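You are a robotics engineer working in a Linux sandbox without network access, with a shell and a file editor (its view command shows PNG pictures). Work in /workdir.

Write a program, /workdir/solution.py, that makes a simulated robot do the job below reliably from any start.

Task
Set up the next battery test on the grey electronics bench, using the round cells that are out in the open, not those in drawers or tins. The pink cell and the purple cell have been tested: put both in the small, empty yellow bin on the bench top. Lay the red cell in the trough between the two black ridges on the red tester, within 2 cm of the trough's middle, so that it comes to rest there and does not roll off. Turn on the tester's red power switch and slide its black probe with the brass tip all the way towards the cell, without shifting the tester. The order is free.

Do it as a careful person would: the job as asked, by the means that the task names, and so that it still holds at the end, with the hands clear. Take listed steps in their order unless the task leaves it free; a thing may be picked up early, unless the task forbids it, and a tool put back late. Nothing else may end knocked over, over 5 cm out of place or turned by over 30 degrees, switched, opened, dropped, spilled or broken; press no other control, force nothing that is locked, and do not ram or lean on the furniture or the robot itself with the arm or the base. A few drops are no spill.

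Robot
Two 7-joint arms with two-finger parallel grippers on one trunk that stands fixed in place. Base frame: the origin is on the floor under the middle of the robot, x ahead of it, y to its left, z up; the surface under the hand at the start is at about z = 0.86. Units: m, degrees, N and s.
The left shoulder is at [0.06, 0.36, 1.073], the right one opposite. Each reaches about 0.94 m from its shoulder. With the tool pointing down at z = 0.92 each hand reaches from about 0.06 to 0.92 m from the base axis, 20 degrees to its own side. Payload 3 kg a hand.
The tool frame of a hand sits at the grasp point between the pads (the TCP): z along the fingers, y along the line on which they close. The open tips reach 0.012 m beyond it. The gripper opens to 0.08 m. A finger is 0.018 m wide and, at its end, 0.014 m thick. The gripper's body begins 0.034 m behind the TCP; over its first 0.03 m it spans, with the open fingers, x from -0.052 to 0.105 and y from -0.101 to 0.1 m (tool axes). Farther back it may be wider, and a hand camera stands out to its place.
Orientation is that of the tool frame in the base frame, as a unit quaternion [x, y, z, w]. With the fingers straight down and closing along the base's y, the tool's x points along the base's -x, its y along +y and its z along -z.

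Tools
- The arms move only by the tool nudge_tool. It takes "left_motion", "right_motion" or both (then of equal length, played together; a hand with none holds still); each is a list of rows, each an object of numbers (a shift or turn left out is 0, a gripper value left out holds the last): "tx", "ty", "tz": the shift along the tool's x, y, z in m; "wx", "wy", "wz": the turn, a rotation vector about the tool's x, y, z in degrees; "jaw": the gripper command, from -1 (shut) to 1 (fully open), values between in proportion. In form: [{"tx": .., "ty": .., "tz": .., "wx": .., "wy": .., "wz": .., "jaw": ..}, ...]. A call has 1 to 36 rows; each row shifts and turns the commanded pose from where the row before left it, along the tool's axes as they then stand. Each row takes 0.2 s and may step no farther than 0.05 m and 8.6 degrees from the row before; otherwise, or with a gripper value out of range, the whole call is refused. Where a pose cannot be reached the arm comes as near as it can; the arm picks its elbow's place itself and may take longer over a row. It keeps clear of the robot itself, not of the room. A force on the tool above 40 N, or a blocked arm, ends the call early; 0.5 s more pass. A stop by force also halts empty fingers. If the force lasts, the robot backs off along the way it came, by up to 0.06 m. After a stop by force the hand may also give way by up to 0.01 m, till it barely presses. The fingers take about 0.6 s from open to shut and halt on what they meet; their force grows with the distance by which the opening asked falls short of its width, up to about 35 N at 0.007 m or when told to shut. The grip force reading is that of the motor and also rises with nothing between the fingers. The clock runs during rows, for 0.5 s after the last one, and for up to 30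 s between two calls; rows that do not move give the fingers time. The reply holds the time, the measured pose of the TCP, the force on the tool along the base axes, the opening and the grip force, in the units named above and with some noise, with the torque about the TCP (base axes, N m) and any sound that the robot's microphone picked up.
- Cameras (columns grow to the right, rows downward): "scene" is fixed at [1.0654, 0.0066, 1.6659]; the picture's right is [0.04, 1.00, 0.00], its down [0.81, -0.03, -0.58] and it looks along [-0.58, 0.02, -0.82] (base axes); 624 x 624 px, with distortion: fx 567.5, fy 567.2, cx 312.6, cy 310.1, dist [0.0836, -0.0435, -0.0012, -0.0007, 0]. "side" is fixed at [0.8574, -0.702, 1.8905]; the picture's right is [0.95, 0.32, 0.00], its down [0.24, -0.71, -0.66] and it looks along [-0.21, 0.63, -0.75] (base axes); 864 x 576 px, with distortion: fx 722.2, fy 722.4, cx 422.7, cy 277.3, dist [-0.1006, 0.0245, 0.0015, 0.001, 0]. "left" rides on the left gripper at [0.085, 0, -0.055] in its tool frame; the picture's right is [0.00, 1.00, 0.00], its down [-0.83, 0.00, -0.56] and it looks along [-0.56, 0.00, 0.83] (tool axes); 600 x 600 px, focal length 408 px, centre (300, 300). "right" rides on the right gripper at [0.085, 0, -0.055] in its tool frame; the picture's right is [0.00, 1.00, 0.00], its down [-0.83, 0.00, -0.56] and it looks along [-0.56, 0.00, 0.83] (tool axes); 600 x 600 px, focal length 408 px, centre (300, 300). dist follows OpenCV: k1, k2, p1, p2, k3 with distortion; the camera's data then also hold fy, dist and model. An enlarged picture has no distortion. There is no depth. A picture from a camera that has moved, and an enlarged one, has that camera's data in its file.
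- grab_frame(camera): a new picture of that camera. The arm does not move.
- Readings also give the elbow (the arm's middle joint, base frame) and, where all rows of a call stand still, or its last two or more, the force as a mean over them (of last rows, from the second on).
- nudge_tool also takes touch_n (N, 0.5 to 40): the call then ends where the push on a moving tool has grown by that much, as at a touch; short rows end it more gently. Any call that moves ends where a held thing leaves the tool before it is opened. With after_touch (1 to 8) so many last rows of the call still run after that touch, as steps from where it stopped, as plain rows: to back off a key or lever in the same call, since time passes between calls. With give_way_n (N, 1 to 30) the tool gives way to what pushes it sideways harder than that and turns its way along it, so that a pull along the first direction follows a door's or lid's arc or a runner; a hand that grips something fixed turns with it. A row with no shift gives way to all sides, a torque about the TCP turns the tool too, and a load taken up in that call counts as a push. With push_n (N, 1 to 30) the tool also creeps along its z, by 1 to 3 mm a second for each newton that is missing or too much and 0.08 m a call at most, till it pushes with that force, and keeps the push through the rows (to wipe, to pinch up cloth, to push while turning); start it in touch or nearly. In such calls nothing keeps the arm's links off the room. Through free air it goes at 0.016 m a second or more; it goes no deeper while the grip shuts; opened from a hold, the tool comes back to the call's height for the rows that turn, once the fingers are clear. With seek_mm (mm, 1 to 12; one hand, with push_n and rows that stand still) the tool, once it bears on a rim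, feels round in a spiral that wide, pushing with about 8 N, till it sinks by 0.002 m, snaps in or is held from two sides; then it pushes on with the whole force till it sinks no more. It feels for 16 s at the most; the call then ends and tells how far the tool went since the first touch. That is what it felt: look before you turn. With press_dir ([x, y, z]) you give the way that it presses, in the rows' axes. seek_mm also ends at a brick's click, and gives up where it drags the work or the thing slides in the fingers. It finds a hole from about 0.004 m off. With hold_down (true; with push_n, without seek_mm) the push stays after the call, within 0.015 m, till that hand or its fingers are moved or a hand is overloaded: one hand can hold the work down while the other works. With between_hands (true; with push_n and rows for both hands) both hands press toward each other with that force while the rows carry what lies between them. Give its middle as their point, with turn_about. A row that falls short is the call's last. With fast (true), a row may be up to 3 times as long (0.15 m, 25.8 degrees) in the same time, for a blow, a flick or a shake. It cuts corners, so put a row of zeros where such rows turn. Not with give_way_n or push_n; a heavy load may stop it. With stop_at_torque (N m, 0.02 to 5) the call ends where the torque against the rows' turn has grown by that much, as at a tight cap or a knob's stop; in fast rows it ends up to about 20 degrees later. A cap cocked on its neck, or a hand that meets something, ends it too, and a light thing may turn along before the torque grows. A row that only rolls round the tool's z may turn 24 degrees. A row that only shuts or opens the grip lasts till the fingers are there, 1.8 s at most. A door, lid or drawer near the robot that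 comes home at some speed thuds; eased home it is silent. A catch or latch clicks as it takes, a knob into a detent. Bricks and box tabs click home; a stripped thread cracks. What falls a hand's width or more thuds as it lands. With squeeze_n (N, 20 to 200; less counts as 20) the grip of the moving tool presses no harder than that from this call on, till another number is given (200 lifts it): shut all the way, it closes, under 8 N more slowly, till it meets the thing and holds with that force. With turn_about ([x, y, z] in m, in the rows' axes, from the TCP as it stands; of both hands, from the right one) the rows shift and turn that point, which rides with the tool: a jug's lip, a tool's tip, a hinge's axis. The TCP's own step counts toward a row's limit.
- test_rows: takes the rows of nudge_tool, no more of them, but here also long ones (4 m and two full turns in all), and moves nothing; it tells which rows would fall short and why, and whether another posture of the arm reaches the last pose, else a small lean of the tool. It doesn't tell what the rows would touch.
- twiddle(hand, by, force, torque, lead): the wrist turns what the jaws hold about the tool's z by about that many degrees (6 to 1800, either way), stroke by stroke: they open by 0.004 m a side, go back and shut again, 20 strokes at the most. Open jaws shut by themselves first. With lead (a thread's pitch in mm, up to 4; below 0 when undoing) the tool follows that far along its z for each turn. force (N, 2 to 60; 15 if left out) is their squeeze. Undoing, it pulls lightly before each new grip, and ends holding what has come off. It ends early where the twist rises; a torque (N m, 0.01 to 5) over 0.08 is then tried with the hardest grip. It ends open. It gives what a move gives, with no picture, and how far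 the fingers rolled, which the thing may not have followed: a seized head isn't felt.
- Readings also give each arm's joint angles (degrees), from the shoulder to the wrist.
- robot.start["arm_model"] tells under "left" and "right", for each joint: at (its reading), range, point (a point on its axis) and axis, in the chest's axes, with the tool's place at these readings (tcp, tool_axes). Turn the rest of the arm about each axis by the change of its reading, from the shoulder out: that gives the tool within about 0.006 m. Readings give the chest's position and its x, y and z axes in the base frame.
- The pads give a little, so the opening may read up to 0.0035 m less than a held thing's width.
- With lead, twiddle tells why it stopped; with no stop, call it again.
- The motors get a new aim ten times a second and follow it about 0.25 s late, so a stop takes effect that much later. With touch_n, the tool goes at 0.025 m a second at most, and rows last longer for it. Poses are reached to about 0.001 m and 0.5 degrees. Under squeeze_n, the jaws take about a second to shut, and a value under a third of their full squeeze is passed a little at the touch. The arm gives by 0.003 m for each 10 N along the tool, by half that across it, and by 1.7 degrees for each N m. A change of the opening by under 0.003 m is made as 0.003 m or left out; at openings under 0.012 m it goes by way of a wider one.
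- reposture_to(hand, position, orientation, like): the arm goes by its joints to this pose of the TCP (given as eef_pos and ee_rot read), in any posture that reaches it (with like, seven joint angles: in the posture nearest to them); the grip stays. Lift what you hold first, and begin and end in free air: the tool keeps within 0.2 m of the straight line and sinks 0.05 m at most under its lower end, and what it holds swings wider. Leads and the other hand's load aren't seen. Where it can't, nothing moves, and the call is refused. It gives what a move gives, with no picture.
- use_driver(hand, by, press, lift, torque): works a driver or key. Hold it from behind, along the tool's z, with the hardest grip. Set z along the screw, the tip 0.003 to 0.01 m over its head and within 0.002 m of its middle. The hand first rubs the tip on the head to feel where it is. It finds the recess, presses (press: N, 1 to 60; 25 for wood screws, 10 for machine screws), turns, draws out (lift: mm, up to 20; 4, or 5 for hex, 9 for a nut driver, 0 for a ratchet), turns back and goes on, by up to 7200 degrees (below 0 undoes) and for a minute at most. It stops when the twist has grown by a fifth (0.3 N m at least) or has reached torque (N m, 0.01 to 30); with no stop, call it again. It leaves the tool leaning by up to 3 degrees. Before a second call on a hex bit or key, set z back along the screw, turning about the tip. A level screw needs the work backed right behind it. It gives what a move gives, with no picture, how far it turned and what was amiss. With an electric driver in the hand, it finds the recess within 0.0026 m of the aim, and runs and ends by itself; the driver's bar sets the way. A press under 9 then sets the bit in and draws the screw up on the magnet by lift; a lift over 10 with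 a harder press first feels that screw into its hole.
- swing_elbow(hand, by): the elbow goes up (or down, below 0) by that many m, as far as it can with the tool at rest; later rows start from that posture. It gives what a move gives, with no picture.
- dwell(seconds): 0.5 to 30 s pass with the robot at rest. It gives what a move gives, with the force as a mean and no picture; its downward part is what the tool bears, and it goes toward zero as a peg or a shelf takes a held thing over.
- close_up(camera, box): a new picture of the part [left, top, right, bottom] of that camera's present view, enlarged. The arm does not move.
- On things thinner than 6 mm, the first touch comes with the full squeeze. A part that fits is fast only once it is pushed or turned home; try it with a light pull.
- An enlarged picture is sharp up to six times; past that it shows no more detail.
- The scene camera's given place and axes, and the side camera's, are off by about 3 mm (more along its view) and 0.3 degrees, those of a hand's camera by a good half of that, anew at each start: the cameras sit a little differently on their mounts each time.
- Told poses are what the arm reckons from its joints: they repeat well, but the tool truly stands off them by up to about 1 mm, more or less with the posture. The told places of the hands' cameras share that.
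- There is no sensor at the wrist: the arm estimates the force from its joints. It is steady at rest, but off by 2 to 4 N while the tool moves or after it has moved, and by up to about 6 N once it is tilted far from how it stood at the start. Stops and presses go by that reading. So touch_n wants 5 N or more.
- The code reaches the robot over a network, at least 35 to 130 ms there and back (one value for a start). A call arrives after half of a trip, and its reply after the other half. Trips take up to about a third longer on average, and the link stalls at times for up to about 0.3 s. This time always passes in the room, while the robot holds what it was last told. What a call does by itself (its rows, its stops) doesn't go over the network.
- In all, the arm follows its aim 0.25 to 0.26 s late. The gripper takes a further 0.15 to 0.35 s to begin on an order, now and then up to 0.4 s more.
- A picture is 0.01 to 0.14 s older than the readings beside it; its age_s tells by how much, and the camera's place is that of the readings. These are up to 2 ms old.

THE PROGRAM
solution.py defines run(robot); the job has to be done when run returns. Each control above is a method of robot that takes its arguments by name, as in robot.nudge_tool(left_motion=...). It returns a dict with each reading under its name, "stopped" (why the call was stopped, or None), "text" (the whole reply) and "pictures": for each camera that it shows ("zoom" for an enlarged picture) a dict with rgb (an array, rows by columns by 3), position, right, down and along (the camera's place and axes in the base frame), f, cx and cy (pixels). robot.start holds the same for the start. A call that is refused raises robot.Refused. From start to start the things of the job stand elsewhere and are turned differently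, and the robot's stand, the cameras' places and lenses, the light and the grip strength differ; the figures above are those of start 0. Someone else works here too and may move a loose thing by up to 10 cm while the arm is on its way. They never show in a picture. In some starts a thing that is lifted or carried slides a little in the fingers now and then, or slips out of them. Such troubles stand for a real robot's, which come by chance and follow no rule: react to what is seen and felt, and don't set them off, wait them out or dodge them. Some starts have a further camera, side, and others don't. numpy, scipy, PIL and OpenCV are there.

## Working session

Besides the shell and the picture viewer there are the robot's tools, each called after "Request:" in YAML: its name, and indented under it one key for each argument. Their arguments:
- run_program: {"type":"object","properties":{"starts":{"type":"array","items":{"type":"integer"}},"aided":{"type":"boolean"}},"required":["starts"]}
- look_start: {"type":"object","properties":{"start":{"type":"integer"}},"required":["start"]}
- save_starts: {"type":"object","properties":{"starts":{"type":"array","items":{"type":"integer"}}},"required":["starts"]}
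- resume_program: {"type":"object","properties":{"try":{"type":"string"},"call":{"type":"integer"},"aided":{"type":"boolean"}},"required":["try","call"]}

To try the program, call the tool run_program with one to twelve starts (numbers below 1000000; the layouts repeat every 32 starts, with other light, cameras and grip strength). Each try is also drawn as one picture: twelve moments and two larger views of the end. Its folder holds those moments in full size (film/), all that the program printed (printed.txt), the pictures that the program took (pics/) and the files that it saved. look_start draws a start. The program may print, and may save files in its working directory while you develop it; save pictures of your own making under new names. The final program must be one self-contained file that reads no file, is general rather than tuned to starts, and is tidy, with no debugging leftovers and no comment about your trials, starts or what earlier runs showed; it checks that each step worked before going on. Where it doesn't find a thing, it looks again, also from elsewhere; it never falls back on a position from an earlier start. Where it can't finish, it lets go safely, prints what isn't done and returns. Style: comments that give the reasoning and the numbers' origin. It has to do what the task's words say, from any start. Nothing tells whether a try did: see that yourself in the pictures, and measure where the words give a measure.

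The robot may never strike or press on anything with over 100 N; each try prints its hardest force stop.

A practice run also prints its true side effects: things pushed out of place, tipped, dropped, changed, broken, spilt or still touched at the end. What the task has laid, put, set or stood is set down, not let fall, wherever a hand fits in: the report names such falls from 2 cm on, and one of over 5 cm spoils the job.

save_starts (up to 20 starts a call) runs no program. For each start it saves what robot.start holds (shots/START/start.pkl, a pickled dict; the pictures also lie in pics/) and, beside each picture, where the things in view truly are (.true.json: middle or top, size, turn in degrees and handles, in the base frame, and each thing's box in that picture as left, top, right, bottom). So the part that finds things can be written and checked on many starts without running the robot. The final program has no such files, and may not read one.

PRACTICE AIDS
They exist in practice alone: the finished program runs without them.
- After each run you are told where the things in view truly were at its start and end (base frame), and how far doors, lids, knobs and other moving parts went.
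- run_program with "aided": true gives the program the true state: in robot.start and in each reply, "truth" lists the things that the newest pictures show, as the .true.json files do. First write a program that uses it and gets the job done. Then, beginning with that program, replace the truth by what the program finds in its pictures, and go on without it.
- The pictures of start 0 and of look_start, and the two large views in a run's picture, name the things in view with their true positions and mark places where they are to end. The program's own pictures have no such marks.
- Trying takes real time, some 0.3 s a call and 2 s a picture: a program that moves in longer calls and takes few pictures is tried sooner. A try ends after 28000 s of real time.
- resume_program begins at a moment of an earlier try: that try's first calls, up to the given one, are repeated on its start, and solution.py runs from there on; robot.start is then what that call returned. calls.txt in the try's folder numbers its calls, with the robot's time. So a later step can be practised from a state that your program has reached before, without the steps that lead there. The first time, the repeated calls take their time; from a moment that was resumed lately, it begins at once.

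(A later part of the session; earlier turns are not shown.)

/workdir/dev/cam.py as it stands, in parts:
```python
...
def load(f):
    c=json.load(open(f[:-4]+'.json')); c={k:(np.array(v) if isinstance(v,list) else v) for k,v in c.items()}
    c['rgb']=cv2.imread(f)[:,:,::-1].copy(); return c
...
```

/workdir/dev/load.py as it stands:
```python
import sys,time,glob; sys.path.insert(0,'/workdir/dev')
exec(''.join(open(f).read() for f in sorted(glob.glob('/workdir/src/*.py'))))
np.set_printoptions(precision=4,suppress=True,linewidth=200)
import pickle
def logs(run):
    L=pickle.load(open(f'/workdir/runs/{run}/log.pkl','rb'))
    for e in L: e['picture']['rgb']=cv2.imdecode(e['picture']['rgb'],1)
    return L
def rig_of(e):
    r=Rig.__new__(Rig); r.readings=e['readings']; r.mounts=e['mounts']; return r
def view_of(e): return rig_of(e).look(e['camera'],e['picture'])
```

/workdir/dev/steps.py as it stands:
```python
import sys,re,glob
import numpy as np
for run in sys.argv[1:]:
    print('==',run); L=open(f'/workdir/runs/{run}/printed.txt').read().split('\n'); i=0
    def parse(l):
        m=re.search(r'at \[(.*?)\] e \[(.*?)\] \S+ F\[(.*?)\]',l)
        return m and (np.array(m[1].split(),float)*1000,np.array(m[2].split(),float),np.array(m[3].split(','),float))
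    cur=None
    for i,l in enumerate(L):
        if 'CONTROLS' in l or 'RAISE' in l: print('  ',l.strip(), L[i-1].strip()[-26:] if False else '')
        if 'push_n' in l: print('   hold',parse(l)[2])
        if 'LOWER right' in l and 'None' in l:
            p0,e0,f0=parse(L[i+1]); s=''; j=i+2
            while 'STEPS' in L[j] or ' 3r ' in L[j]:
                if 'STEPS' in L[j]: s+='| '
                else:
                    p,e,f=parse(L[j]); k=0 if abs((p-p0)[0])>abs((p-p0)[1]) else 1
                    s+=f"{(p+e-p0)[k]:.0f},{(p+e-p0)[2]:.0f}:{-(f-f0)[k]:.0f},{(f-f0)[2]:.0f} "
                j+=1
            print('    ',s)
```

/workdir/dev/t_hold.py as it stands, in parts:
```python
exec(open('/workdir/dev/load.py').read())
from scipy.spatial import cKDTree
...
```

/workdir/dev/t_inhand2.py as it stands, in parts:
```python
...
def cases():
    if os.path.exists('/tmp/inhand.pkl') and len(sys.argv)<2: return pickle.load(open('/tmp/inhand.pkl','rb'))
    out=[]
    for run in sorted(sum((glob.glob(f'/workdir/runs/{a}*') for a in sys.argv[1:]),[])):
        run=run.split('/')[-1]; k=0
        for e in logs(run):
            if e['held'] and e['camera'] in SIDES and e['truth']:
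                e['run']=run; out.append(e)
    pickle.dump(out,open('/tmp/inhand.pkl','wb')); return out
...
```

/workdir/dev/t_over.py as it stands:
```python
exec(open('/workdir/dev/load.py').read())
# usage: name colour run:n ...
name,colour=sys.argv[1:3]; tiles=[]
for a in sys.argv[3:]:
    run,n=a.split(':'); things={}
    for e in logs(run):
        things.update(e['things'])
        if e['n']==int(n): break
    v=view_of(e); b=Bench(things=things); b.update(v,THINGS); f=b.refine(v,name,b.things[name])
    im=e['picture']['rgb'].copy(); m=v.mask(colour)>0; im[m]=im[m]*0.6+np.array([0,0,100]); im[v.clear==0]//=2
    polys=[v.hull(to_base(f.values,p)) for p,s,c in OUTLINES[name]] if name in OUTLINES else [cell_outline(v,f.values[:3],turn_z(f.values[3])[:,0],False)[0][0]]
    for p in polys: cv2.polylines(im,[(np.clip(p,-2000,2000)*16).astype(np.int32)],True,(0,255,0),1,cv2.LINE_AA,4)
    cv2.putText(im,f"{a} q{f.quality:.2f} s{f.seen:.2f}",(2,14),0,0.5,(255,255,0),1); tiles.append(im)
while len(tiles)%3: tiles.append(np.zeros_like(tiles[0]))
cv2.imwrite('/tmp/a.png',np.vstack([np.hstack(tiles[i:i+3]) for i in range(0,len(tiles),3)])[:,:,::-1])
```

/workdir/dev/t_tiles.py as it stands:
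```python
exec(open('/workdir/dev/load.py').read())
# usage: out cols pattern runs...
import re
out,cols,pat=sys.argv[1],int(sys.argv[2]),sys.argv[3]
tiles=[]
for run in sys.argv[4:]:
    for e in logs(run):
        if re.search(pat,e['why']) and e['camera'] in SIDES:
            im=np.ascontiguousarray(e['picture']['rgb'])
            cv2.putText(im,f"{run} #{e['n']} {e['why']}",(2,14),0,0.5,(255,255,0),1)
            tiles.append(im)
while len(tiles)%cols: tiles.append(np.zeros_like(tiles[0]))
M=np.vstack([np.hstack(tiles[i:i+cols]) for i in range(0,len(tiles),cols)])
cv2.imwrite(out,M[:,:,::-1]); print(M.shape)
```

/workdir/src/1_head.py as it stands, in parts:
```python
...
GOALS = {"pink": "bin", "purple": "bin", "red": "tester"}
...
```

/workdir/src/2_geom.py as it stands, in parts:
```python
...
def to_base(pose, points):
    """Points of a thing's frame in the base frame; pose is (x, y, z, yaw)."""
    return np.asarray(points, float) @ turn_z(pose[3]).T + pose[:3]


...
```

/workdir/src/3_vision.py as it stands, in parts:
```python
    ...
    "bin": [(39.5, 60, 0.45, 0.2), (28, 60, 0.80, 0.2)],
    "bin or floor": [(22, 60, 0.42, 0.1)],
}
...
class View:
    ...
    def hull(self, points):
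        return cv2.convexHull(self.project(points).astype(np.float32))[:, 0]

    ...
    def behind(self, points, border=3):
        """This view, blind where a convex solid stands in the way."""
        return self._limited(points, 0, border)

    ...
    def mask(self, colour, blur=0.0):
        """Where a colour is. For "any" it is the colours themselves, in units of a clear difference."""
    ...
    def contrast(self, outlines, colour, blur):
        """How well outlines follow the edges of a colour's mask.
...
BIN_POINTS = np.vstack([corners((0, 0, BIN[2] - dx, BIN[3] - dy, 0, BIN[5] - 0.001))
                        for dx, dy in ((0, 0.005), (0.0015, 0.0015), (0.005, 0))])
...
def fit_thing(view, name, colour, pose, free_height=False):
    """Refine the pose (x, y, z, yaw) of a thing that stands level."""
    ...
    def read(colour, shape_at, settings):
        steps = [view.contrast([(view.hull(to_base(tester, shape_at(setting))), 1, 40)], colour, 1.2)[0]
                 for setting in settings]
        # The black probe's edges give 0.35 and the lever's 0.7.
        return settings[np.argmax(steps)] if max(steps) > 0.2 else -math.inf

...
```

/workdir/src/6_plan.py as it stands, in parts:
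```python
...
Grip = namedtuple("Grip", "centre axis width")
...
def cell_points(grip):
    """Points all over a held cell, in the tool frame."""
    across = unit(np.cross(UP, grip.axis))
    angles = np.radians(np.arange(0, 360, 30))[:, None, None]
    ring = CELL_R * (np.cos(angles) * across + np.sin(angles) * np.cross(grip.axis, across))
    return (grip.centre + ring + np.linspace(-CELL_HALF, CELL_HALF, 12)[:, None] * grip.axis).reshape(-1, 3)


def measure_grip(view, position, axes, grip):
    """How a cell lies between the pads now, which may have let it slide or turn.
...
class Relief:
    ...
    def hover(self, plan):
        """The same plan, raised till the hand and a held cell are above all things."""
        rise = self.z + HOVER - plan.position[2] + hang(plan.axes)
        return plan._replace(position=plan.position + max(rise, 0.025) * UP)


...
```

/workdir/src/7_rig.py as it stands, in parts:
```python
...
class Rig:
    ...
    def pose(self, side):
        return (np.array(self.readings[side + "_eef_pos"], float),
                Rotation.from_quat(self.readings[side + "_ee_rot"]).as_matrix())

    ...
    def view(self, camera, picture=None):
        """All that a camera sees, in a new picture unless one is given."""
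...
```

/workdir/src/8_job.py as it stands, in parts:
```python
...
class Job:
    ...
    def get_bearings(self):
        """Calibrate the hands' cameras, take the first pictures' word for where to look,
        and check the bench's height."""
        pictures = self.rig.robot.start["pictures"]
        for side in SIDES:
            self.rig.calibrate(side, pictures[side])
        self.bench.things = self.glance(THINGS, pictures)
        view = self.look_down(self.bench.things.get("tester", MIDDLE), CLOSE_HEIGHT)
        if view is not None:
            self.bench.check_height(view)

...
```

```bash
cd /workdir && python3 dev/steps.py 011_start{9,13,1,18}; for s in 9 13 1 18; do grep -A6 "LOWER left.*None" runs/011_start$s/printed.txt | cut -c1-170 | grep -v picture; done; grep -h "confirm tester" runs/011*/printed.txt; python3 dev/t_over.py bin bin 010_start41:13 010_start9:32 010_start15:$(grep -B2 "confirm bin q0.63" runs/010_start15/printed.txt | grep -o "#[0-9]*" | tr -d '#' | head -1) && cp /tmp/a.png /tmp/b.png; python3 dev/t_tiles.py /tmp/a.png 3 '^look/work_controls' 011_start9 011_start1
```

```text
== 011_start9
   CONTROLS -25 deg -0.25 mm 
   hold [ 4.5 -1.3 29.8]
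     | 3,-0:0,1 5,1:0,0 7,1:-0,2 8,1:6,2 10,2:7,2 13,3:7,3 16,4:8,5 19,5:8,5 21,5:10,5 | 23,5:8,8 24,4:8,11 26,4:7,13 27,3:10,17 
     | 4,-0:1,-0 8,0:0,-1 10,-0:1,-2 14,0:0,-1 16,0:2,-1 19,0:2,-2 21,0:4,-1 22,0:7,-1 | 22,0:12,-0 
   CONTROLS 24 deg 19.00 mm 
== 011_start13
   CONTROLS -24 deg 0.00 mm 
   hold [ 6.6  1.1 29.8]
     | 1,1:-0,0 4,1:-1,1 7,1:1,1 8,1:6,0 10,2:9,2 13,4:9,4 16,4:9,4 18,5:9,3 20,5:9,4 | 22,5:9,6 23,4:10,9 25,4:8,11 27,3:9,15 
     | 3,0:0,-0 6,0:3,-1 9,-0:2,-0 12,0:3,-1 15,0:3,0 18,0:2,-1 19,0:5,-1 22,0:5,-0 | 
   CONTROLS 25 deg 19.00 mm 
== 011_start1
   CONTROLS -24 deg 0.50 mm 
   hold [ 2.2  2.9 29.9]
     | 3,-0:0,-0 6,-0:0,-1 7,1:4,1 10,2:8,1 12,3:8,3 15,4:9,3 17,4:8,3 20,4:9,4 22,4:11,2 | 24,4:10,4 25,4:9,7 26,3:10,10 27,3:12,13 
     | 2,-1:0,0 5,-0:2,1 9,-1:2,0 11,-1:1,-0 14,-1:1,-0 18,-1:1,-0 19,-1:3,-0 23,-1:4,-0 | 23,-0:6,-0 
   CONTROLS 25 deg 19.25 mm 
== 011_start18
   CONTROLS -23 deg 0.25 mm 
   hold [ 4.7  4.1 29.5]
     | 3,0:-1,-1 5,1:-0,-1 8,1:0,1 9,2:4,1 12,3:4,2 15,4:4,3 17,4:6,2 19,5:8,0 22,5:8,1 | 24,5:6,4 25,4:5,7 26,4:9,10 27,3:11,14 
     | 2,-1:0,-1 5,-0:1,-0 8,-0:2,0 11,-0:2,-1 14,0:2,1 16,-0:1,1 19,-0:3,-1 22,0:4,-0 | 22,-0:8,1 
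   CONTROLS 25 deg 19.00 mm 
  LOWER left [0.8213 0.0455 0.9192] z [ 0.42 -0.47 -0.78] x [ 0.22  0.88 -0.41] op 0.030 None posture [  0.637 -85.264]
  #59 t121 l 11r {'touch_n': 8} at [0.8213 0.0455 0.9192] e [ 1.5 -0.3  0. ] 0.4d F[0.3, -1.8, 1.4] op 0.0304 j7 -112.0 
  #60 t123 l 8r {'push_n': 30, 'hold_down': True} at [0.8213 0.0455 0.9192] e [-1.3 -0.8 -2.7] 1.0d F[4.5, -1.3, 29.8] op 0.0286 j7 -113.2 
     confirm tester q0.77 s0.85 d [0.7 0.5] err [-0.3  0.2] 0.3d
  #62 t125 r 2r  at [ 0.7445 -0.0393  0.9639] e [-0.2  0.5 -0.2] 0.2d F[-0.6, 0.1, 0.2] op 0.0 j7 -77.8 
  LOWER right [ 0.7445 -0.0393  0.9163] z [-0.    0.34 -0.94] x [ 0.   -0.94 -0.34] op 0.000 None posture [  0.642 -70.363]
  LOWER left [ 0.8216 -0.0051  0.9192] z [ 0.41 -0.47 -0.78] x [ 0.22  0.88 -0.41] op 0.030 None posture [  0.655 -81.374]
  #60 t124 l 11r {'touch_n': 8} at [ 0.8216 -0.0051  0.9192] e [0.2 1.9 0.5] 0.3d F[1.4, -0.8, 2.1] op 0.03 j7 -91.5 
  #61 t126 l 8r {'push_n': 30, 'hold_down': True} at [ 0.8216 -0.0051  0.9192] e [-1.5  1.8 -3.3] 0.8d F[6.6, 1.1, 29.8] op 0.0275 j7 -92.1 
     confirm tester q0.64 s0.86 d [0.4 1.4] err [-0.1 -0.5] 0.0d
  #63 t127 r 2r  at [ 0.7444 -0.0896  0.9639] e [-0.9  0.   0.4] 0.4d F[-1.7, -0.2, -0.5] op 0.0 j7 -78.3 
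  LOWER right [ 0.7444 -0.0896  0.9163] z [-0.    0.34 -0.94] x [ 0.   -0.94 -0.34] op 0.000 None posture [  0.626 -73.692]
  LOWER left [ 0.8698 -0.0401  0.9206] z [ 0.47 -0.47 -0.75] x [ 0.25  0.88 -0.4 ] op 0.030 None posture [  0.707 -81.623]
  #65 t131 l 12r {'touch_n': 8} at [ 0.8698 -0.0401  0.9206] e [-0.1 -0.5 -1.1] 0.1d F[-0.1, -0.7, 2.6] op 0.0304 j7 -91.7 
  #66 t134 l 8r {'push_n': 30, 'hold_down': True} at [ 0.8698 -0.0401  0.9206] e [-2.6 -0.3 -3.7] 0.9d F[2.2, 2.9, 29.9] op 0.0264 j7 -92.7 
     confirm tester q0.76 s0.86 d [0.7 2.2] err [-0.2 -0.4] -0.1d
  #68 t135 r 2r  at [ 0.7941 -0.1393  0.9639] e [ 0.7 -1.3 -0.6] 0.3d F[0.4, 0.0, -0.4] op 0.0 j7 -78.8 
  LOWER right [ 0.7941 -0.1393  0.9163] z [ 0.    0.34 -0.94] x [-0.   -0.94 -0.34] op 0.000 None posture [  0.662 -78.053]
  LOWER left [ 0.8697 -0.0051  0.9206] z [ 0.47 -0.47 -0.75] x [ 0.25  0.88 -0.4 ] op 0.030 None posture [  0.693 -84.706]
  #59 t122 l 12r {'touch_n': 8} at [ 0.8697 -0.0051  0.9206] e [-0.8 -0.5  0.8] 0.2d F[-2.0, 2.1, -1.9] op 0.0302 j7 -91.6 
  #60 t124 l 8r {'push_n': 30, 'hold_down': True} at [ 0.8697 -0.0051  0.9206] e [-3.4 -0.7 -3.4] 1.2d F[4.7, 4.1, 29.5] op 0.0277 j7 -92.4 
     confirm tester q0.70 s0.87 d [0.8 1.6] err [-0.3 -0.4] -0.3d
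  #62 t126 r 2r  at [ 0.7932 -0.0892  0.9638] e [-0.2 -0.3 -0.1] 0.3d F[0.6, -0.2, 2.0] op 0.0 j7 -77.5 
  LOWER right [ 0.7932 -0.0892  0.9152] z [ 0.07  0.34 -0.94] x [ 0.02 -0.94 -0.34] op 0.000 None posture [  0.66  -75.453]
     confirm tester q0.83 s0.53 d [-0.8 -0.4] err [0.6 0.7] -0.1d
     confirm tester q0.77 s0.87 d [0.7 2.3] err [-0.2 -0.4] -0.1d
     confirm tester q0.76 s0.86 d [0.7 2.2] err [-0.2 -0.4] -0.1d
     confirm tester q0.81 s0.59 d [-0.8  2.1] err [ 0.8 -2.2] 0.1d
     confirm tester q0.72 s0.87 d [0.5 1.4] err [-0.1 -0.5] 0.0d
     confirm tester q0.64 s0.86 d [0.4 1.4] err [-0.1 -0.5] 0.0d
     confirm tester q0.81 s0.46 d [0.8 0. ] err [-1.2  1. ] -0.0d
     confirm tester q0.79 s0.87 d [0.7 2. ] err [-0.3 -0.4] -0.3d
     confirm tester q0.70 s0.87 d [0.8 1.6] err [-0.3 -0.4] -0.3d
     confirm tester q0.70 s0.56 d [-0.4 -3.3] err [-0.4  0.7] 0.3d
     confirm tester q0.79 s0.85 d [0.5 0.3] err [-0.3  0.2] 0.3d
     confirm tester q0.77 s0.85 d [0.7 0.5] err [-0.3  0.2] 0.3d
(1200, 1800, 3)Traceback (most recent call last):
  File "/workdir/dev/t_over.py", line 8, in <module>
    if e['n']==int(n): break
               ~~~^^^
ValueError: invalid literal for int() with base 10: ''
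```

View /tmp/a.png

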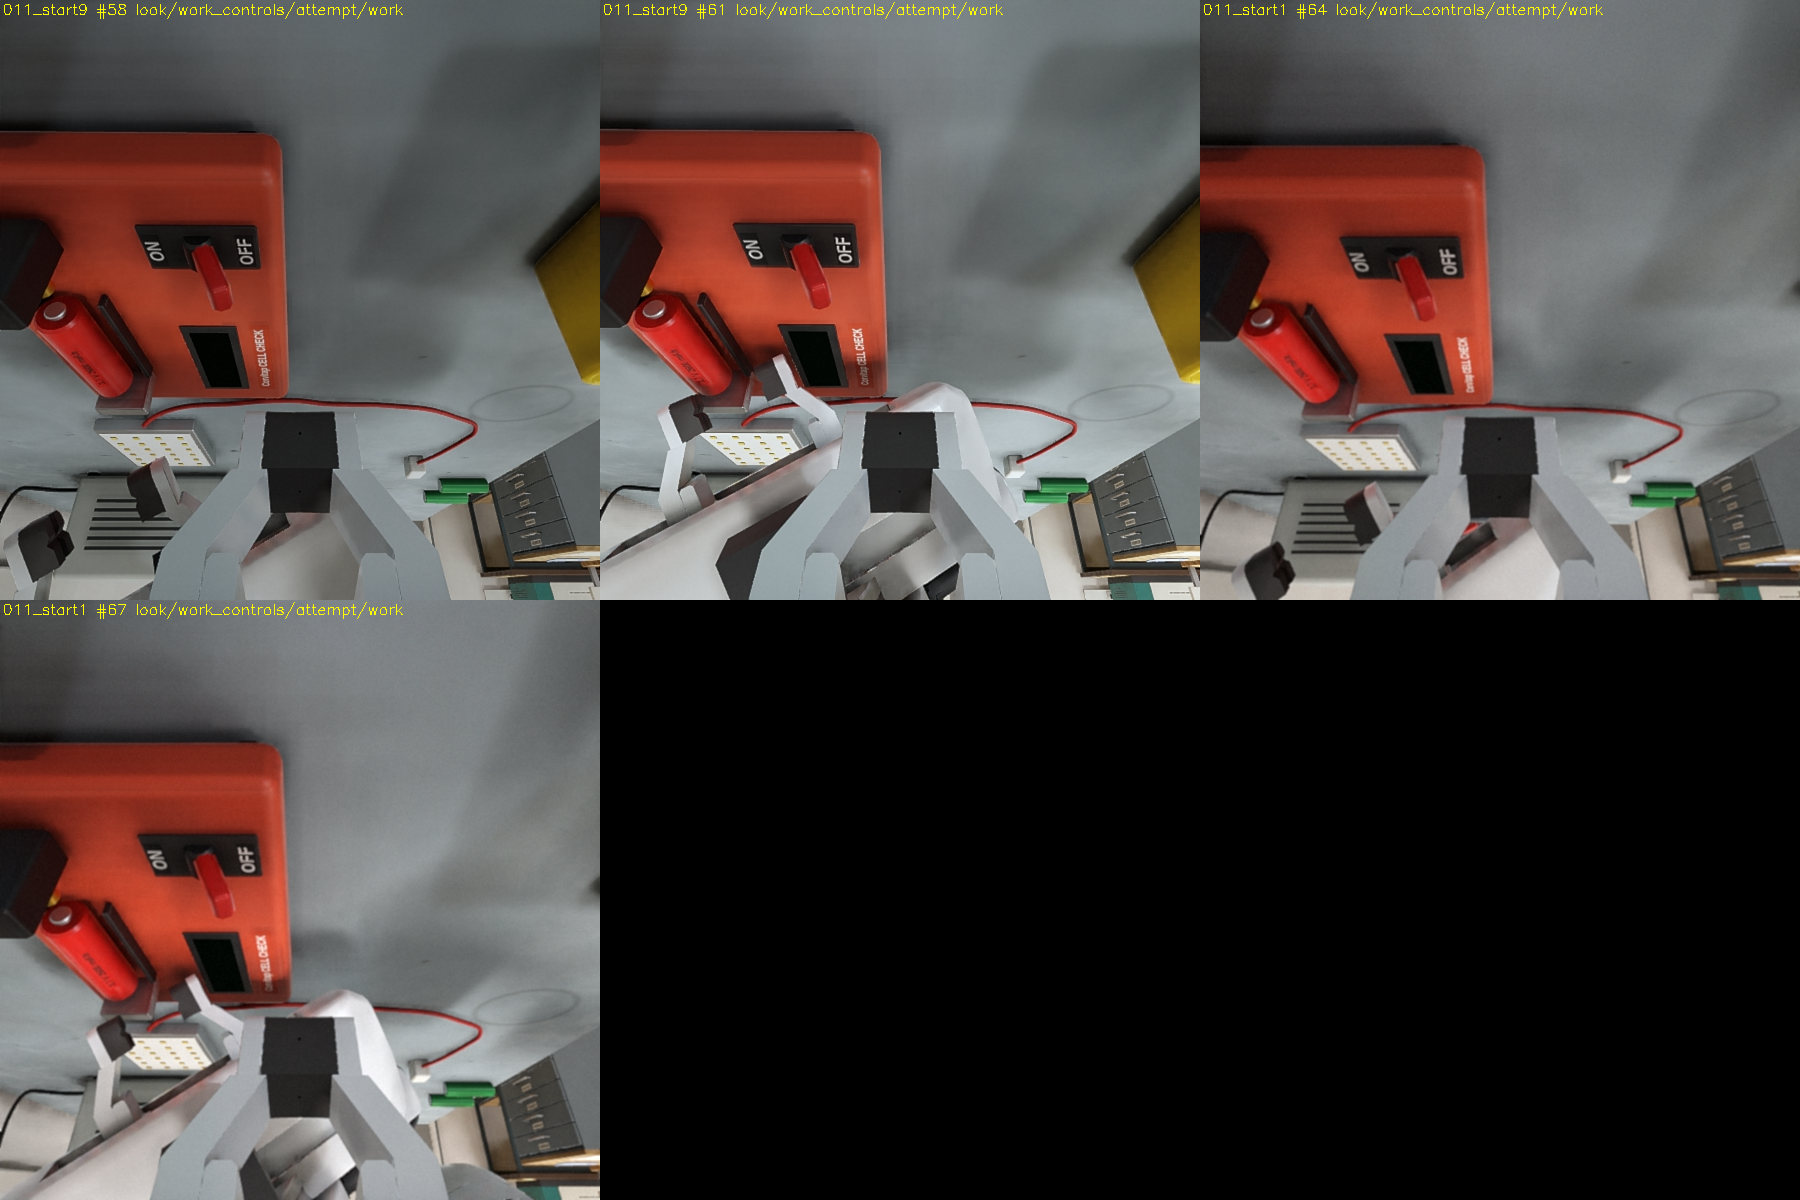

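```bash
cd /workdir && cat > dev/t_lowbin.py <<'EOF'
exec(open('/workdir/dev/load.py').read())
import os
cases=[]
for run in sorted(sum((glob.glob(f'/workdir/runs/{a}*') for a in sys.argv[1:]),[])):
    run=run.split('/')[-1]
    for e in logs(run):
        if e['held'] and 'place' in e['why'] and 'look_down' not in e['why'] and e['truth']:
            h=e['camera']; r=rig_of(e); p,R=r.pose(h)
            e['grip']=tuple(measure_grip(r.view(h,e['picture']),p,R,Grip(*e['held'][1]))); e['run']=run; e['goal']=GOALS[e['held'][0]]
            cases.append(e)
pickle.dump(cases,open('/tmp/hover.pkl','wb'))
tiles=[]
for e in cases:
    if e['goal']!='bin': continue
    h=e['camera']; r=rig_of(e); p,R=r.pose(h); v=view_of(e).behind(p+cell_points(Grip(*e['grip']))@R.T)
    f=fit_thing(v,'bin','bin',e['things']['bin'])
    if f.quality<0.7:
        O=[(v.hull(to_base(f.values,BIN_POINTS)),1,160)]
        qa=[a/s for c,b in (('any',3),('any',4.5),('bin',3),('bin',4.5)) for a,s in [v.contrast(O,c,b)]]
        im=e['picture']['rgb'].copy(); m=v.mask('bin or floor')>0; im[m]=im[m]*0.8+np.array([0,0,50])
        cv2.polylines(im,[(O[0][0]*16).astype(np.int32)],True,(0,255,0),1,cv2.LINE_AA,4)
        cv2.putText(im,f"{e['run']}:{e['n']} q{f.quality:.2f} {np.round(qa,2)}",(2,14),0,0.5,(255,255,0),1); tiles.append(im)
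tiles=tiles[:6]
while len(tiles)%3: tiles.append(np.zeros_like(tiles[0]))
cv2.imwrite('/tmp/a.png',np.vstack([np.hstack(tiles[i:i+3]) for i in range(0,len(tiles),3)])[:,:,::-1]); print(len(cases))
EOF
python3 dev/t_lowbin.py 008 009 010 011
```

```text
74
```

View /tmp/a.png

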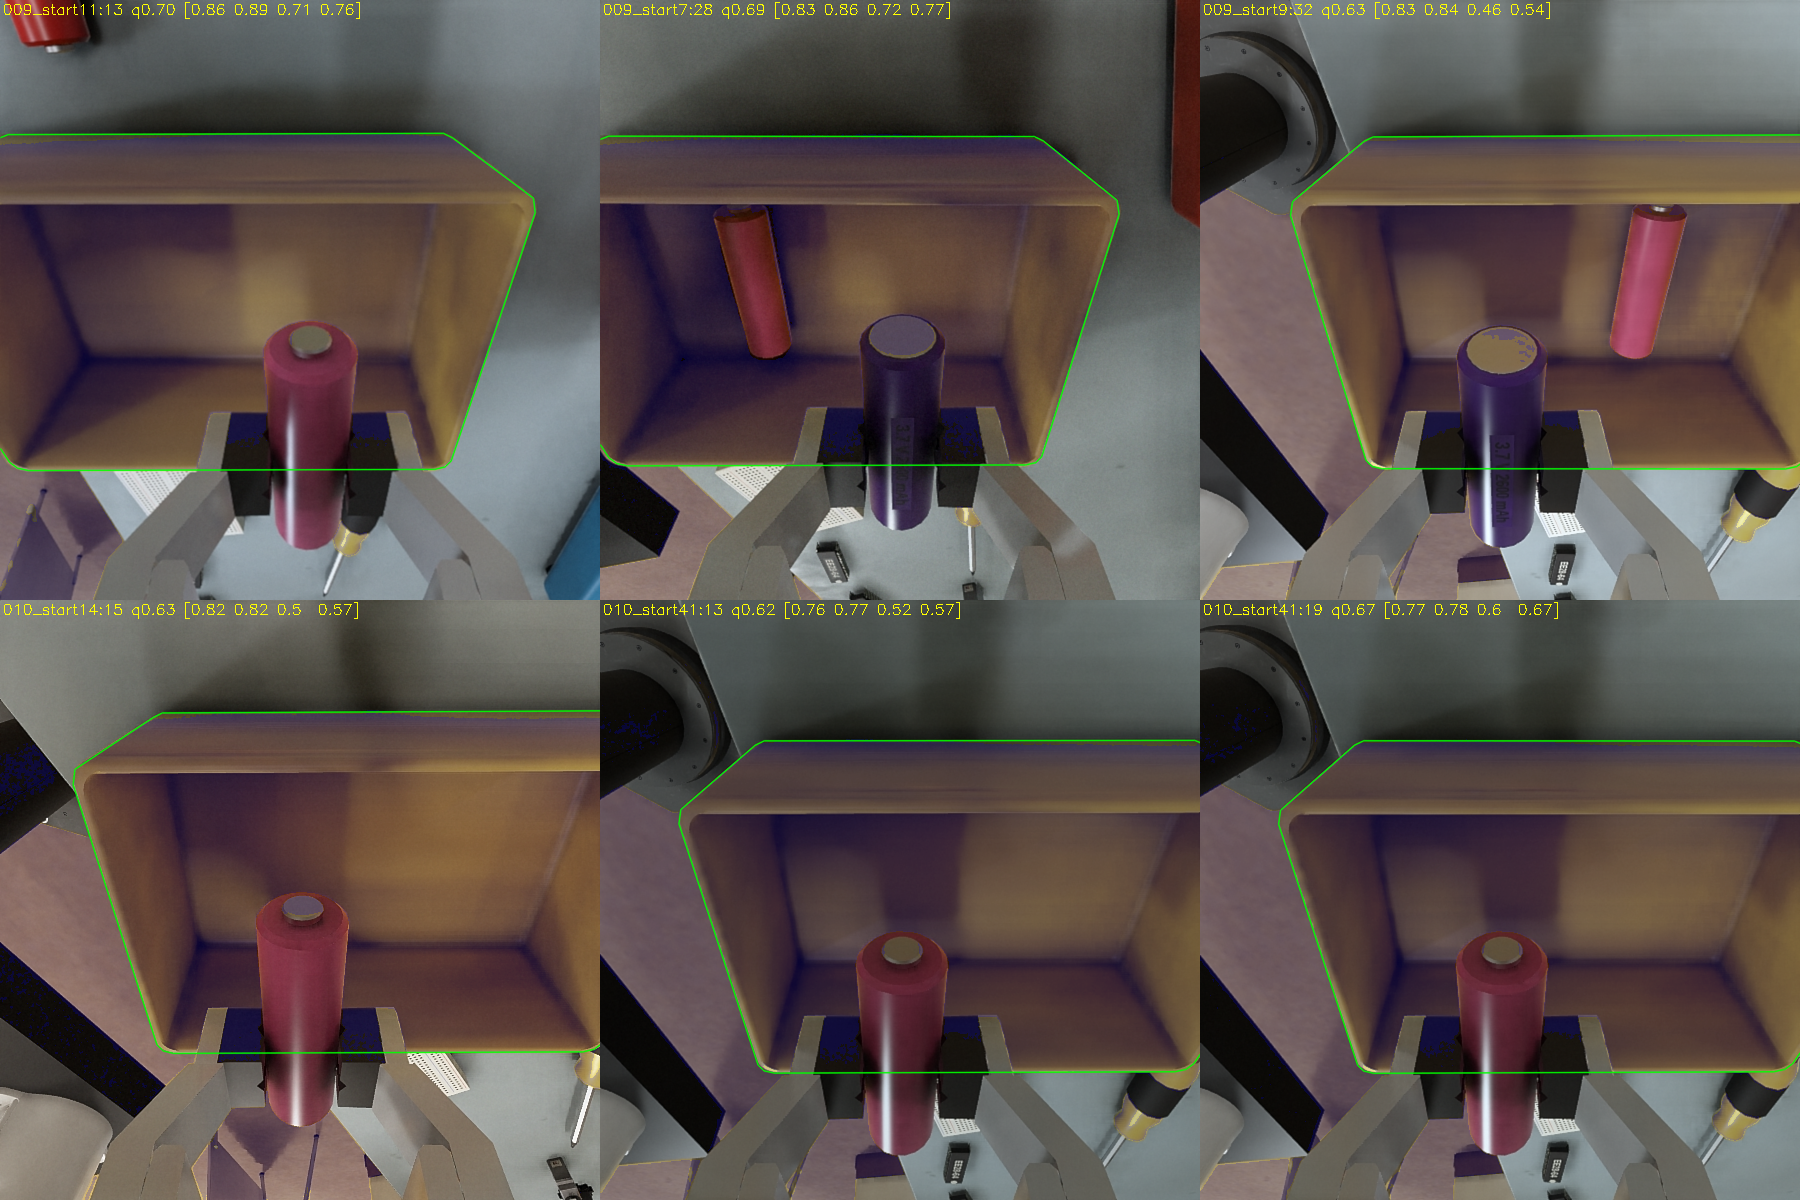

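```bash
cd /workdir && ls && wc -l src/*.py && cat build.sh && cat src/1_head.py src/2_geom.py
```

```text
build.sh
dev
pics
runs
shots
solution.py
src
start0
   60 src/1_head.py
   39 src/2_geom.py
  250 src/3_vision.py
   90 src/4_hand.py
  139 src/5_bench.py
  227 src/6_plan.py
  129 src/7_rig.py
  316 src/8_job.py
 1250 total
#!/bin/sh
cd /workdir
cat src/*.py > solution.py
[ "$1" = debug ] && cat dev/debug_tail.py >> solution.py
python3 -c "import ast;ast.parse(open('solution.py').read())" && wc -l solution.py
"""Set up the next battery test: the pink and the purple cell go into the yellow
bin, the red cell into the tester's trough, then the tester is switched on and
its probe slid home.

Things are found by fitting the outlines of their known shapes to colour masks
of the hand cameras' pictures. Every pose of a hand is chosen by a search that
checks the arm's reach and the hand's shape against a height map of the bench.
The tester slides under some 4 N, less than its switch takes, so the left hand
holds it down while the right one works its controls.

Units are m, N and, unless a name or comment says degrees, radians.
"""
import copy
import functools
import heapq
import itertools
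import math
from collections import Counter, namedtuple

import cv2
import numpy as np
from scipy.optimize import minimize
from scipy.spatial.transform import Rotation

UP = np.array([0.0, 0.0, 1.0])
BENCH_Z = 0.86      # from the task; checked against the tester's apparent size

# ------------------------------------------------------------ the things' sizes
# Measured on the things themselves. A box is (centre x, centre y, half x,
# half y, bottom, top) in the thing's frame, with heights over the bench.
CELL_R, CELL_HALF = 0.009, 0.0325           # an 18650 cell
BIN = (0, 0, 0.0525, 0.080, 0, 0.060)
BIN_WALL, BIN_FLOOR = 0.003, 0.004
# The tester's x runs from its display to its trough, y from the probe to the
# metal end plate.
DECK = 0.030                                # height of the tester's flat top
BODY = (0, 0, 0.060, 0.085, 0.003, DECK)
DISPLAY = (-0.025, 0.030, 0.0123, 0.0334, DECK, DECK)
SWITCH_PLATE = (-0.032, -0.055, 0.0196, 0.0104, DECK, DECK)
PIVOT = (-0.032, -0.055, DECK)              # the switch's lever swings 25 degrees to either side
LEVER = (0, 0, 0.003, 0.006, 0.004, 0.023)  # upright, about its pivot
LEVER_SWEEP = PIVOT[:2] + (0.013, 0.006, DECK, DECK + 0.024)
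TROUGH = (0.025, 0.003)                     # its middle
RIDGES = [(TROUGH[0] + side * 0.0135, 0.005, 0.0015, 0.033, DECK, DECK + 0.005)
          for side in (-1, 1)]
END_PLATE = (TROUGH[0], 0.047, 0.0125, 0.0035, DECK, DECK + 0.022)
PROBE = (TROUGH[0], -0.0615, 0.010, 0.0072, DECK + 0.002, DECK + 0.036)     # drawn back
BRASS_TIP = (TROUGH[0], -0.0485, 0.0035, 0.0055, DECK, DECK + 0.013)
GOALS = {"pink": "bin", "purple": "bin", "red": "tester"}
CELLS = tuple(GOALS)
THINGS = ("bin", "tester") + CELLS


def title(name):
    return f"{name} cell" if name in CELLS else name


class Trouble(Exception):
    """A step can't go on as planned."""


# --------------------------------------------------------------------- geometry
def unit(v):
    return np.asarray(v, float) / np.linalg.norm(v)


def turn_z(yaw):
    c, s = math.cos(yaw), math.sin(yaw)
    return np.array([[c, -s, 0], [s, c, 0], [0, 0, 1.0]])


def to_base(pose, points):
    """Points of a thing's frame in the base frame; pose is (x, y, z, yaw)."""
    return np.asarray(points, float) @ turn_z(pose[3]).T + pose[:3]


def to_thing(pose, points):
    return (np.asarray(points, float) - pose[:3]) @ turn_z(pose[3])


def corners(box, rounding=0.0):
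    """The corners of a box, each as three points if its edges are rounded."""
    x, y, half_x, half_y, bottom, top = box
    signs = np.array(list(itertools.product((-1, 1), repeat=3)))
    half = np.array([half_x, half_y, (top - bottom) / 2])
    # A rounded edge passes 0.29 radii inside both of its faces.
    insets = [(0, 0, 0)] if not rounding else rounding * np.array(
        [(0, 1, 1), (1, 0, 1), (1, 1, 0), (.29, .29, 1), (.29, 1, .29), (1, .29, .29)])
    return np.vstack([signs * (half - inset) for inset in insets]) + (x, y, (top + bottom) / 2)


def over(box, point, margin=0.0):
    """Whether a point of the thing's frame lies over the box's footprint."""
    return (abs(point[0] - box[0]) < box[2] + margin
            and abs(point[1] - box[1]) < box[3] + margin)


def angle_between(axes, other):
    return math.acos(np.clip((np.sum(axes * other) - 1) / 2, -1, 1))
```

```bash
cd /workdir && cat src/3_vision.py
```

```text
# ----------------------------------------------------------------------- vision
# Hue ranges (degrees), least saturation and least brightness, once the bench's
# grey is made neutral and 1. The saturations are about half the paint's own, so
# that a mask ends in the middle of a blurred edge; the brightness keeps out black
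# plastic that mirrors a colour. The red cell (hue 2) differs from the tester's
# case (9); the bin (44) differs from the floor (36), and where shade turns the
# bin browner it is more saturated than the floor (0.67). The glossy cells take
# on some of the colour of what they lie on, and the tester some of the cell's.
COLOURS = {
    "pink": [(-45, -9, 0.27, 0.3)],
    "purple": [(-110, -65, 0.30, 0.2)],
    "red": [(-7, 5.5, 0.42, 0.3)],
    "pink on bin": [(-28, 14, 0.27, 0.12)],
    "purple on bin": [(-110, -20, 0.15, 0.12)],
    "red on bin": [(4, 20, 0.75, 0.12)],
    "red on tester": [(-7, 4, 0.42, 0.3)],
    "tester": [(-7, 20, 0.42, 0.5)],
    "bin": [(39.5, 60, 0.45, 0.2), (28, 60, 0.80, 0.2)],
    "bin or floor": [(22, 60, 0.42, 0.1)],
}


def sample(image, pixels):
    return cv2.remap(image, pixels.astype(np.float32), None, cv2.INTER_LINEAR)


class View:
    """One picture with its camera, and what can be measured in it."""

    def __init__(self, picture, origin=None):
        self.origin = np.array(picture["position"] if origin is None else origin, float)
        self.axes = np.array([picture[k] for k in ("right", "down", "along")], float)
        self.focal = np.array([picture["f"], picture.get("fy", picture["f"])], float)
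        self.centre = np.array([picture["cx"], picture["cy"]], float)
        self.dist = picture.get("dist")
        self.rgb = np.asarray(picture["rgb"], np.float32)
        rgb = cv2.GaussianBlur(self.rgb, (0, 0), 0.7)
        # The bench and the fingers are grey: they give the colour cast and the exposure.
        top, low = rgb.max(2), rgb.min(2)
        grey = rgb[(top - low < 0.25 * top) & (top > 60) & (top < 235)]
        white = np.median(grey, 0) if len(grey) > 500 else np.full(3, 128.0)
        hue, self.saturation, self.value = cv2.split(
            cv2.cvtColor((rgb / white).astype(np.float32), cv2.COLOR_RGB2HSV))
        self.hue = np.where(hue > 200, hue - 360, hue)
        self.clear = np.ones(hue.shape, np.float32)     # 0 where something is in the way
        self._masks = {}

    def project(self, points):
        """Array coordinates (column, row) of points of the base frame."""
        q = (np.asarray(points, float) - self.origin) @ self.axes.T
        x, y = (q[..., i] / np.maximum(q[..., 2], 0.005) for i in (0, 1))
        if self.dist is not None:
            k1, k2, p1, p2, k3 = self.dist
            r = np.minimum(x * x + y * y, 1.0)      # the lens model holds only inside the picture
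            gain = 1 + r * (k1 + r * (k2 + r * k3))
            x, y = (x * gain + 2 * p1 * x * y + p2 * (r + 2 * x * x),
                    y * gain + 2 * p2 * x * y + p1 * (r + 2 * y * y))
        return np.stack([x, y], -1) * self.focal + self.centre - 0.5

    def hull(self, points):
        return cv2.convexHull(self.project(points).astype(np.float32))[:, 0]

    def _limited(self, points, inside, border):
        outline = np.clip(self.hull(points), -5000, 5000).astype(np.int32)
        keep = np.full_like(self.clear, 1 - inside)
        cv2.fillConvexPoly(keep, outline, inside)
        cv2.polylines(keep, [outline], True, 0, 2 * border + 1)
        view = copy.copy(self)
        view.clear = self.clear * keep
        return view

    def behind(self, points, border=3):
        """This view, blind where a convex solid stands in the way."""
        return self._limited(points, 0, border)

    def through(self, points):
        """This view, blind except through a convex opening."""
        return self._limited(points, 1, 0)

    def at_height(self, point, z):
        """Where the line of sight through a point meets the level z."""
        ray = point - self.origin
        return self.origin + ray * (z - self.origin[2]) / ray[2]

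    def mask(self, colour, blur=0.0):
        """Where a colour is. For "any" it is the colours themselves, in units of a clear difference."""
        if (colour, blur) not in self._masks:
            if blur:
                mask = cv2.GaussianBlur(self.mask(colour), (0, 0), blur)
            elif colour == "any":
                # Lightness counts half, as highlights and shadows change it within one thing.
                mask = cv2.cvtColor(self.rgb / 255, cv2.COLOR_RGB2Lab) / (30, 15, 15)
            elif colour == "dark":
                mask = 1 - np.clip(self.value, 0, 1)
            elif colour == "clutter":
                mask = (self.saturation > 0.4) | (self.value < 0.3)
            else:
                mask = np.any([(self.hue > low) & (self.hue < high) & (self.saturation > pale) & (self.value > dim)
                               for low, high, pale, dim in COLOURS[colour]], 0)
            self._masks[colour, blur] = mask.astype(np.float32)
        return self._masks[colour, blur]

    def contrast(self, outlines, colour, blur):
        """How well outlines follow the edges of a colour's mask.

        Each outline is (polygon, sign, number of samples); the sign is 1 where
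        the colour lies inside it and -1 where it lies outside. Returns the mean
        step of the mask across them, and the share of them that is in view."""
        points, normals = [], []
        for polygon, sign, count in outlines:
            edges = np.roll(polygon, -1, 0) - polygon
            lengths = np.maximum(np.hypot(*edges.T), 1e-6)
            ends = np.cumsum(lengths)
            along = (np.arange(count) + 0.5) * ends[-1] / count
            i = np.searchsorted(ends, along)
            tangents = edges[i] / lengths[i, None]
            area = np.sum(polygon[:, 0] * edges[:, 1] - polygon[:, 1] * edges[:, 0])
            points.append(polygon[i] + tangents * (along - ends[i] + lengths[i])[:, None])
            normals.append(tangents[:, ::-1] * (-1, 1) * np.sign(area) * sign)
        points, reach = np.vstack(points), np.vstack(normals) * 1.5 * blur
        pairs = np.array([points + reach, points - reach])
        seen = sample(self.clear, pairs).min(0)
        steps = np.subtract(*sample(self.mask(colour, blur), pairs))
        if colour == "any":
            steps = np.tanh(np.linalg.norm(steps, axis=1))
        elif colour == "bin":       # its foot, in shade, is as brown as the floor
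            steps = np.maximum(steps, np.subtract(*sample(self.mask("bin or floor", blur), pairs)))
        return np.mean(seen * steps), np.mean(seen)

    def top_view(self, colour, z, origin, shape, step):
        """A colour's mask laid on the level z: 1 for it, -1 for another, 0 for unseen."""
        rows, columns = np.indices(shape)
        pixels = self.project(np.stack([origin[0] + rows * step, origin[1] + columns * step,
                                        np.full(shape, z)], -1))
        return sample(self.clear * (2 * self.mask(colour) - 1), pixels)

    def blobs(self, colour, z, half_x, half_y, count):
        """The likeliest poses of a flat patch of this colour and size on the level z."""
        step, origin = max(0.0025, half_y / 12), (0.30, -0.75)      # the bench within reach
        chart = self.top_view(colour, z, origin, (int(0.9 / step), int(1.5 / step)), step)
        rim = max(0.008, 0.4 * half_y)
        reach = int(math.hypot(half_x + rim, half_y + rim) / step)
        offsets = np.dstack([*(np.indices((2 * reach + 1,) * 2) - reach) * step,
                             np.zeros((2 * reach + 1,) * 2)])
        yaws, scores = np.radians(np.arange(0, 180, 10)), []
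        for yaw in yaws:
            x, y, _ = np.moveaxis(np.abs(offsets @ turn_z(yaw)), -1, 0)
            inner = (x < half_x) & (y < half_y)
            ring = (x < half_x + rim) & (y < half_y + rim) & ~inner
            kernel = (inner / inner.sum() - ring / ring.sum()).astype(np.float32) / 2
            scores.append(cv2.filter2D(chart, -1, kernel, borderType=cv2.BORDER_CONSTANT))
        best, which = np.max(scores, 0), np.argmax(scores, 0)
        found = []
        while len(found) < count and best.max() > 0.3:
            i, j = np.unravel_index(best.argmax(), best.shape)
            found.append(np.array([origin[0] + i * step, origin[1] + j * step, z, yaws[which[i, j]]]))
            cv2.circle(best, (int(j), int(i)), int(1.5 * half_x / step), 0, -1)
        return found


# A fit's quality nears 1 for an outline that lies on a sharp edge wherever it is in view.
Fit = namedtuple("Fit", "values quality seen")


def fit(view, colour, outlines_of, start, scales, blurs):
    """Fit the parameters of a shape to a mask, coarse to fine.

    scales gives for each parameter a change that moves the outline by a few
    pixels; a parameter whose scale is 0 stays as it is."""
    values, steps = np.array(start, float), np.diag(scales)[np.nonzero(scales)]
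    for blur in blurs:
        simplex = np.vstack([np.zeros(len(steps)), np.eye(len(steps))]) * blur / 4
        result = minimize(lambda u: -view.contrast(outlines_of(values + u @ steps), colour, blur)[0],
                          simplex[0], method="Nelder-Mead",
                          options=dict(initial_simplex=simplex, xatol=0.02 * blur, fatol=1, maxfev=200))
        values = values + result.x @ steps
    step, seen = view.contrast(outlines_of(values), colour, 1.25 * blurs[-1])
    return Fit(values, step / max(seen, 0.05), seen)


def cell_outline(view, centre, axis, bare):
    """The outline of a cell's coloured sleeve.

    The sleeve, 63 mm long and chamfered by 1 mm, covers the end with the
    button; the other end is bare metal, and may be the one that faces the camera."""
    to_camera = view.origin - centre
    axis = axis * math.copysign(1, to_camera @ axis)
    front = unit(to_camera - axis * (to_camera @ axis))
    angles = np.radians(np.arange(-90, 270, 15))[:, None]
    circle = np.cos(angles) * front + np.sin(angles) * np.cross(axis, front)

    def ring(along, radius):
        return centre + along * axis + radius * circle

    if bare:
        half = np.vstack([ring(-0.031, CELL_R)[:13], ring(0.031, CELL_R)[12::-1]])
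        return [(view.project(half), 1, 80)]
    rings = [ring(end * along, radius) for end in (-1, 1) for along, radius in ((0.0305, CELL_R), (0.0315, 0.008))]
    return [(view.hull(np.vstack(rings)), 1, 80)]


# The bin's upright corners are rounded by 5 mm, and its rim by 1 mm.
BIN_POINTS = np.vstack([corners((0, 0, BIN[2] - dx, BIN[3] - dy, 0, BIN[5] - 0.001))
                        for dx, dy in ((0, 0.005), (0.0015, 0.0015), (0.005, 0))])
OUTLINES = {
    "bin": [(BIN_POINTS, 1, 160)],
    "tester": [(corners(BODY, 0.005), 1, 120), (corners(DISPLAY), -1, 60), (corners(SWITCH_PLATE), -1, 40)],
}


def best_fit(fits):
    return max(fits, key=lambda found: found.quality * found.seen, default=None)


def fit_thing(view, name, colour, pose, free_height=False):
    """Refine the pose (x, y, z, yaw) of a thing that stands level."""
    pixel = np.linalg.norm(pose[:3] - view.origin) / view.focal[0]
    # The shapes are true to half a millimetre: from close by, finer detail is blurred away.
    zoom = max(round(0.001 / pixel) / 2, 1)
    blurs = zoom * np.array([6, 2.5, 1.2])
    scales = 5 * pixel * np.array([1, 1, 2 * free_height, 1 / (CELL_HALF if name in CELLS else BODY[3])])
    if name in CELLS:
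        shapes = [lambda values, bare=bare: cell_outline(view, values[:3], turn_z(values[3])[:, 0], bare)
                  for bare in (False, True)]
        blurs = blurs if pixel < 0.0006 else (3, 1.2)       # far off, a cell is only a few pixels wide
    else:
        shapes = [lambda values: [(view.hull(to_base(values, points)), sign, count)
                                  for points, sign, count in OUTLINES[name]]]
    fits = []
    for shape in shapes:
        # The colour tells what it is, but shade and reflections fray its mask: any edge tells best where.
        rough = fit(view, colour, shape, pose, scales, blurs)
        fine = fit(view, "any", shape, rough.values, scales, blurs[-1:])
        fits.append(fine._replace(quality=math.sqrt(max(rough.quality, 0) * fine.quality)))
    return best_fit(fits)


def read_controls(view, tester):
    """The lever's angle and the way that the probe has slid; minus infinity for one that isn't seen."""
    def read(colour, shape_at, settings):
        steps = [view.contrast([(view.hull(to_base(tester, shape_at(setting))), 1, 40)], colour, 1.2)[0]
                 for setting in settings]
        # The black probe's edges give 0.35 and the lever's 0.7.
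        return settings[np.argmax(steps)] if max(steps) > 0.2 else -math.inf

    return {"switch": read("red on tester", lambda angle: Rotation.from_euler("y", angle).apply(corners(LEVER)) + PIVOT,
                           np.radians(np.arange(-30, 31))),
            "probe": read("dark", lambda way: corners(PROBE, 0.001) + (0, way, 0), np.arange(-0.003, 0.024, 0.00025))}
```

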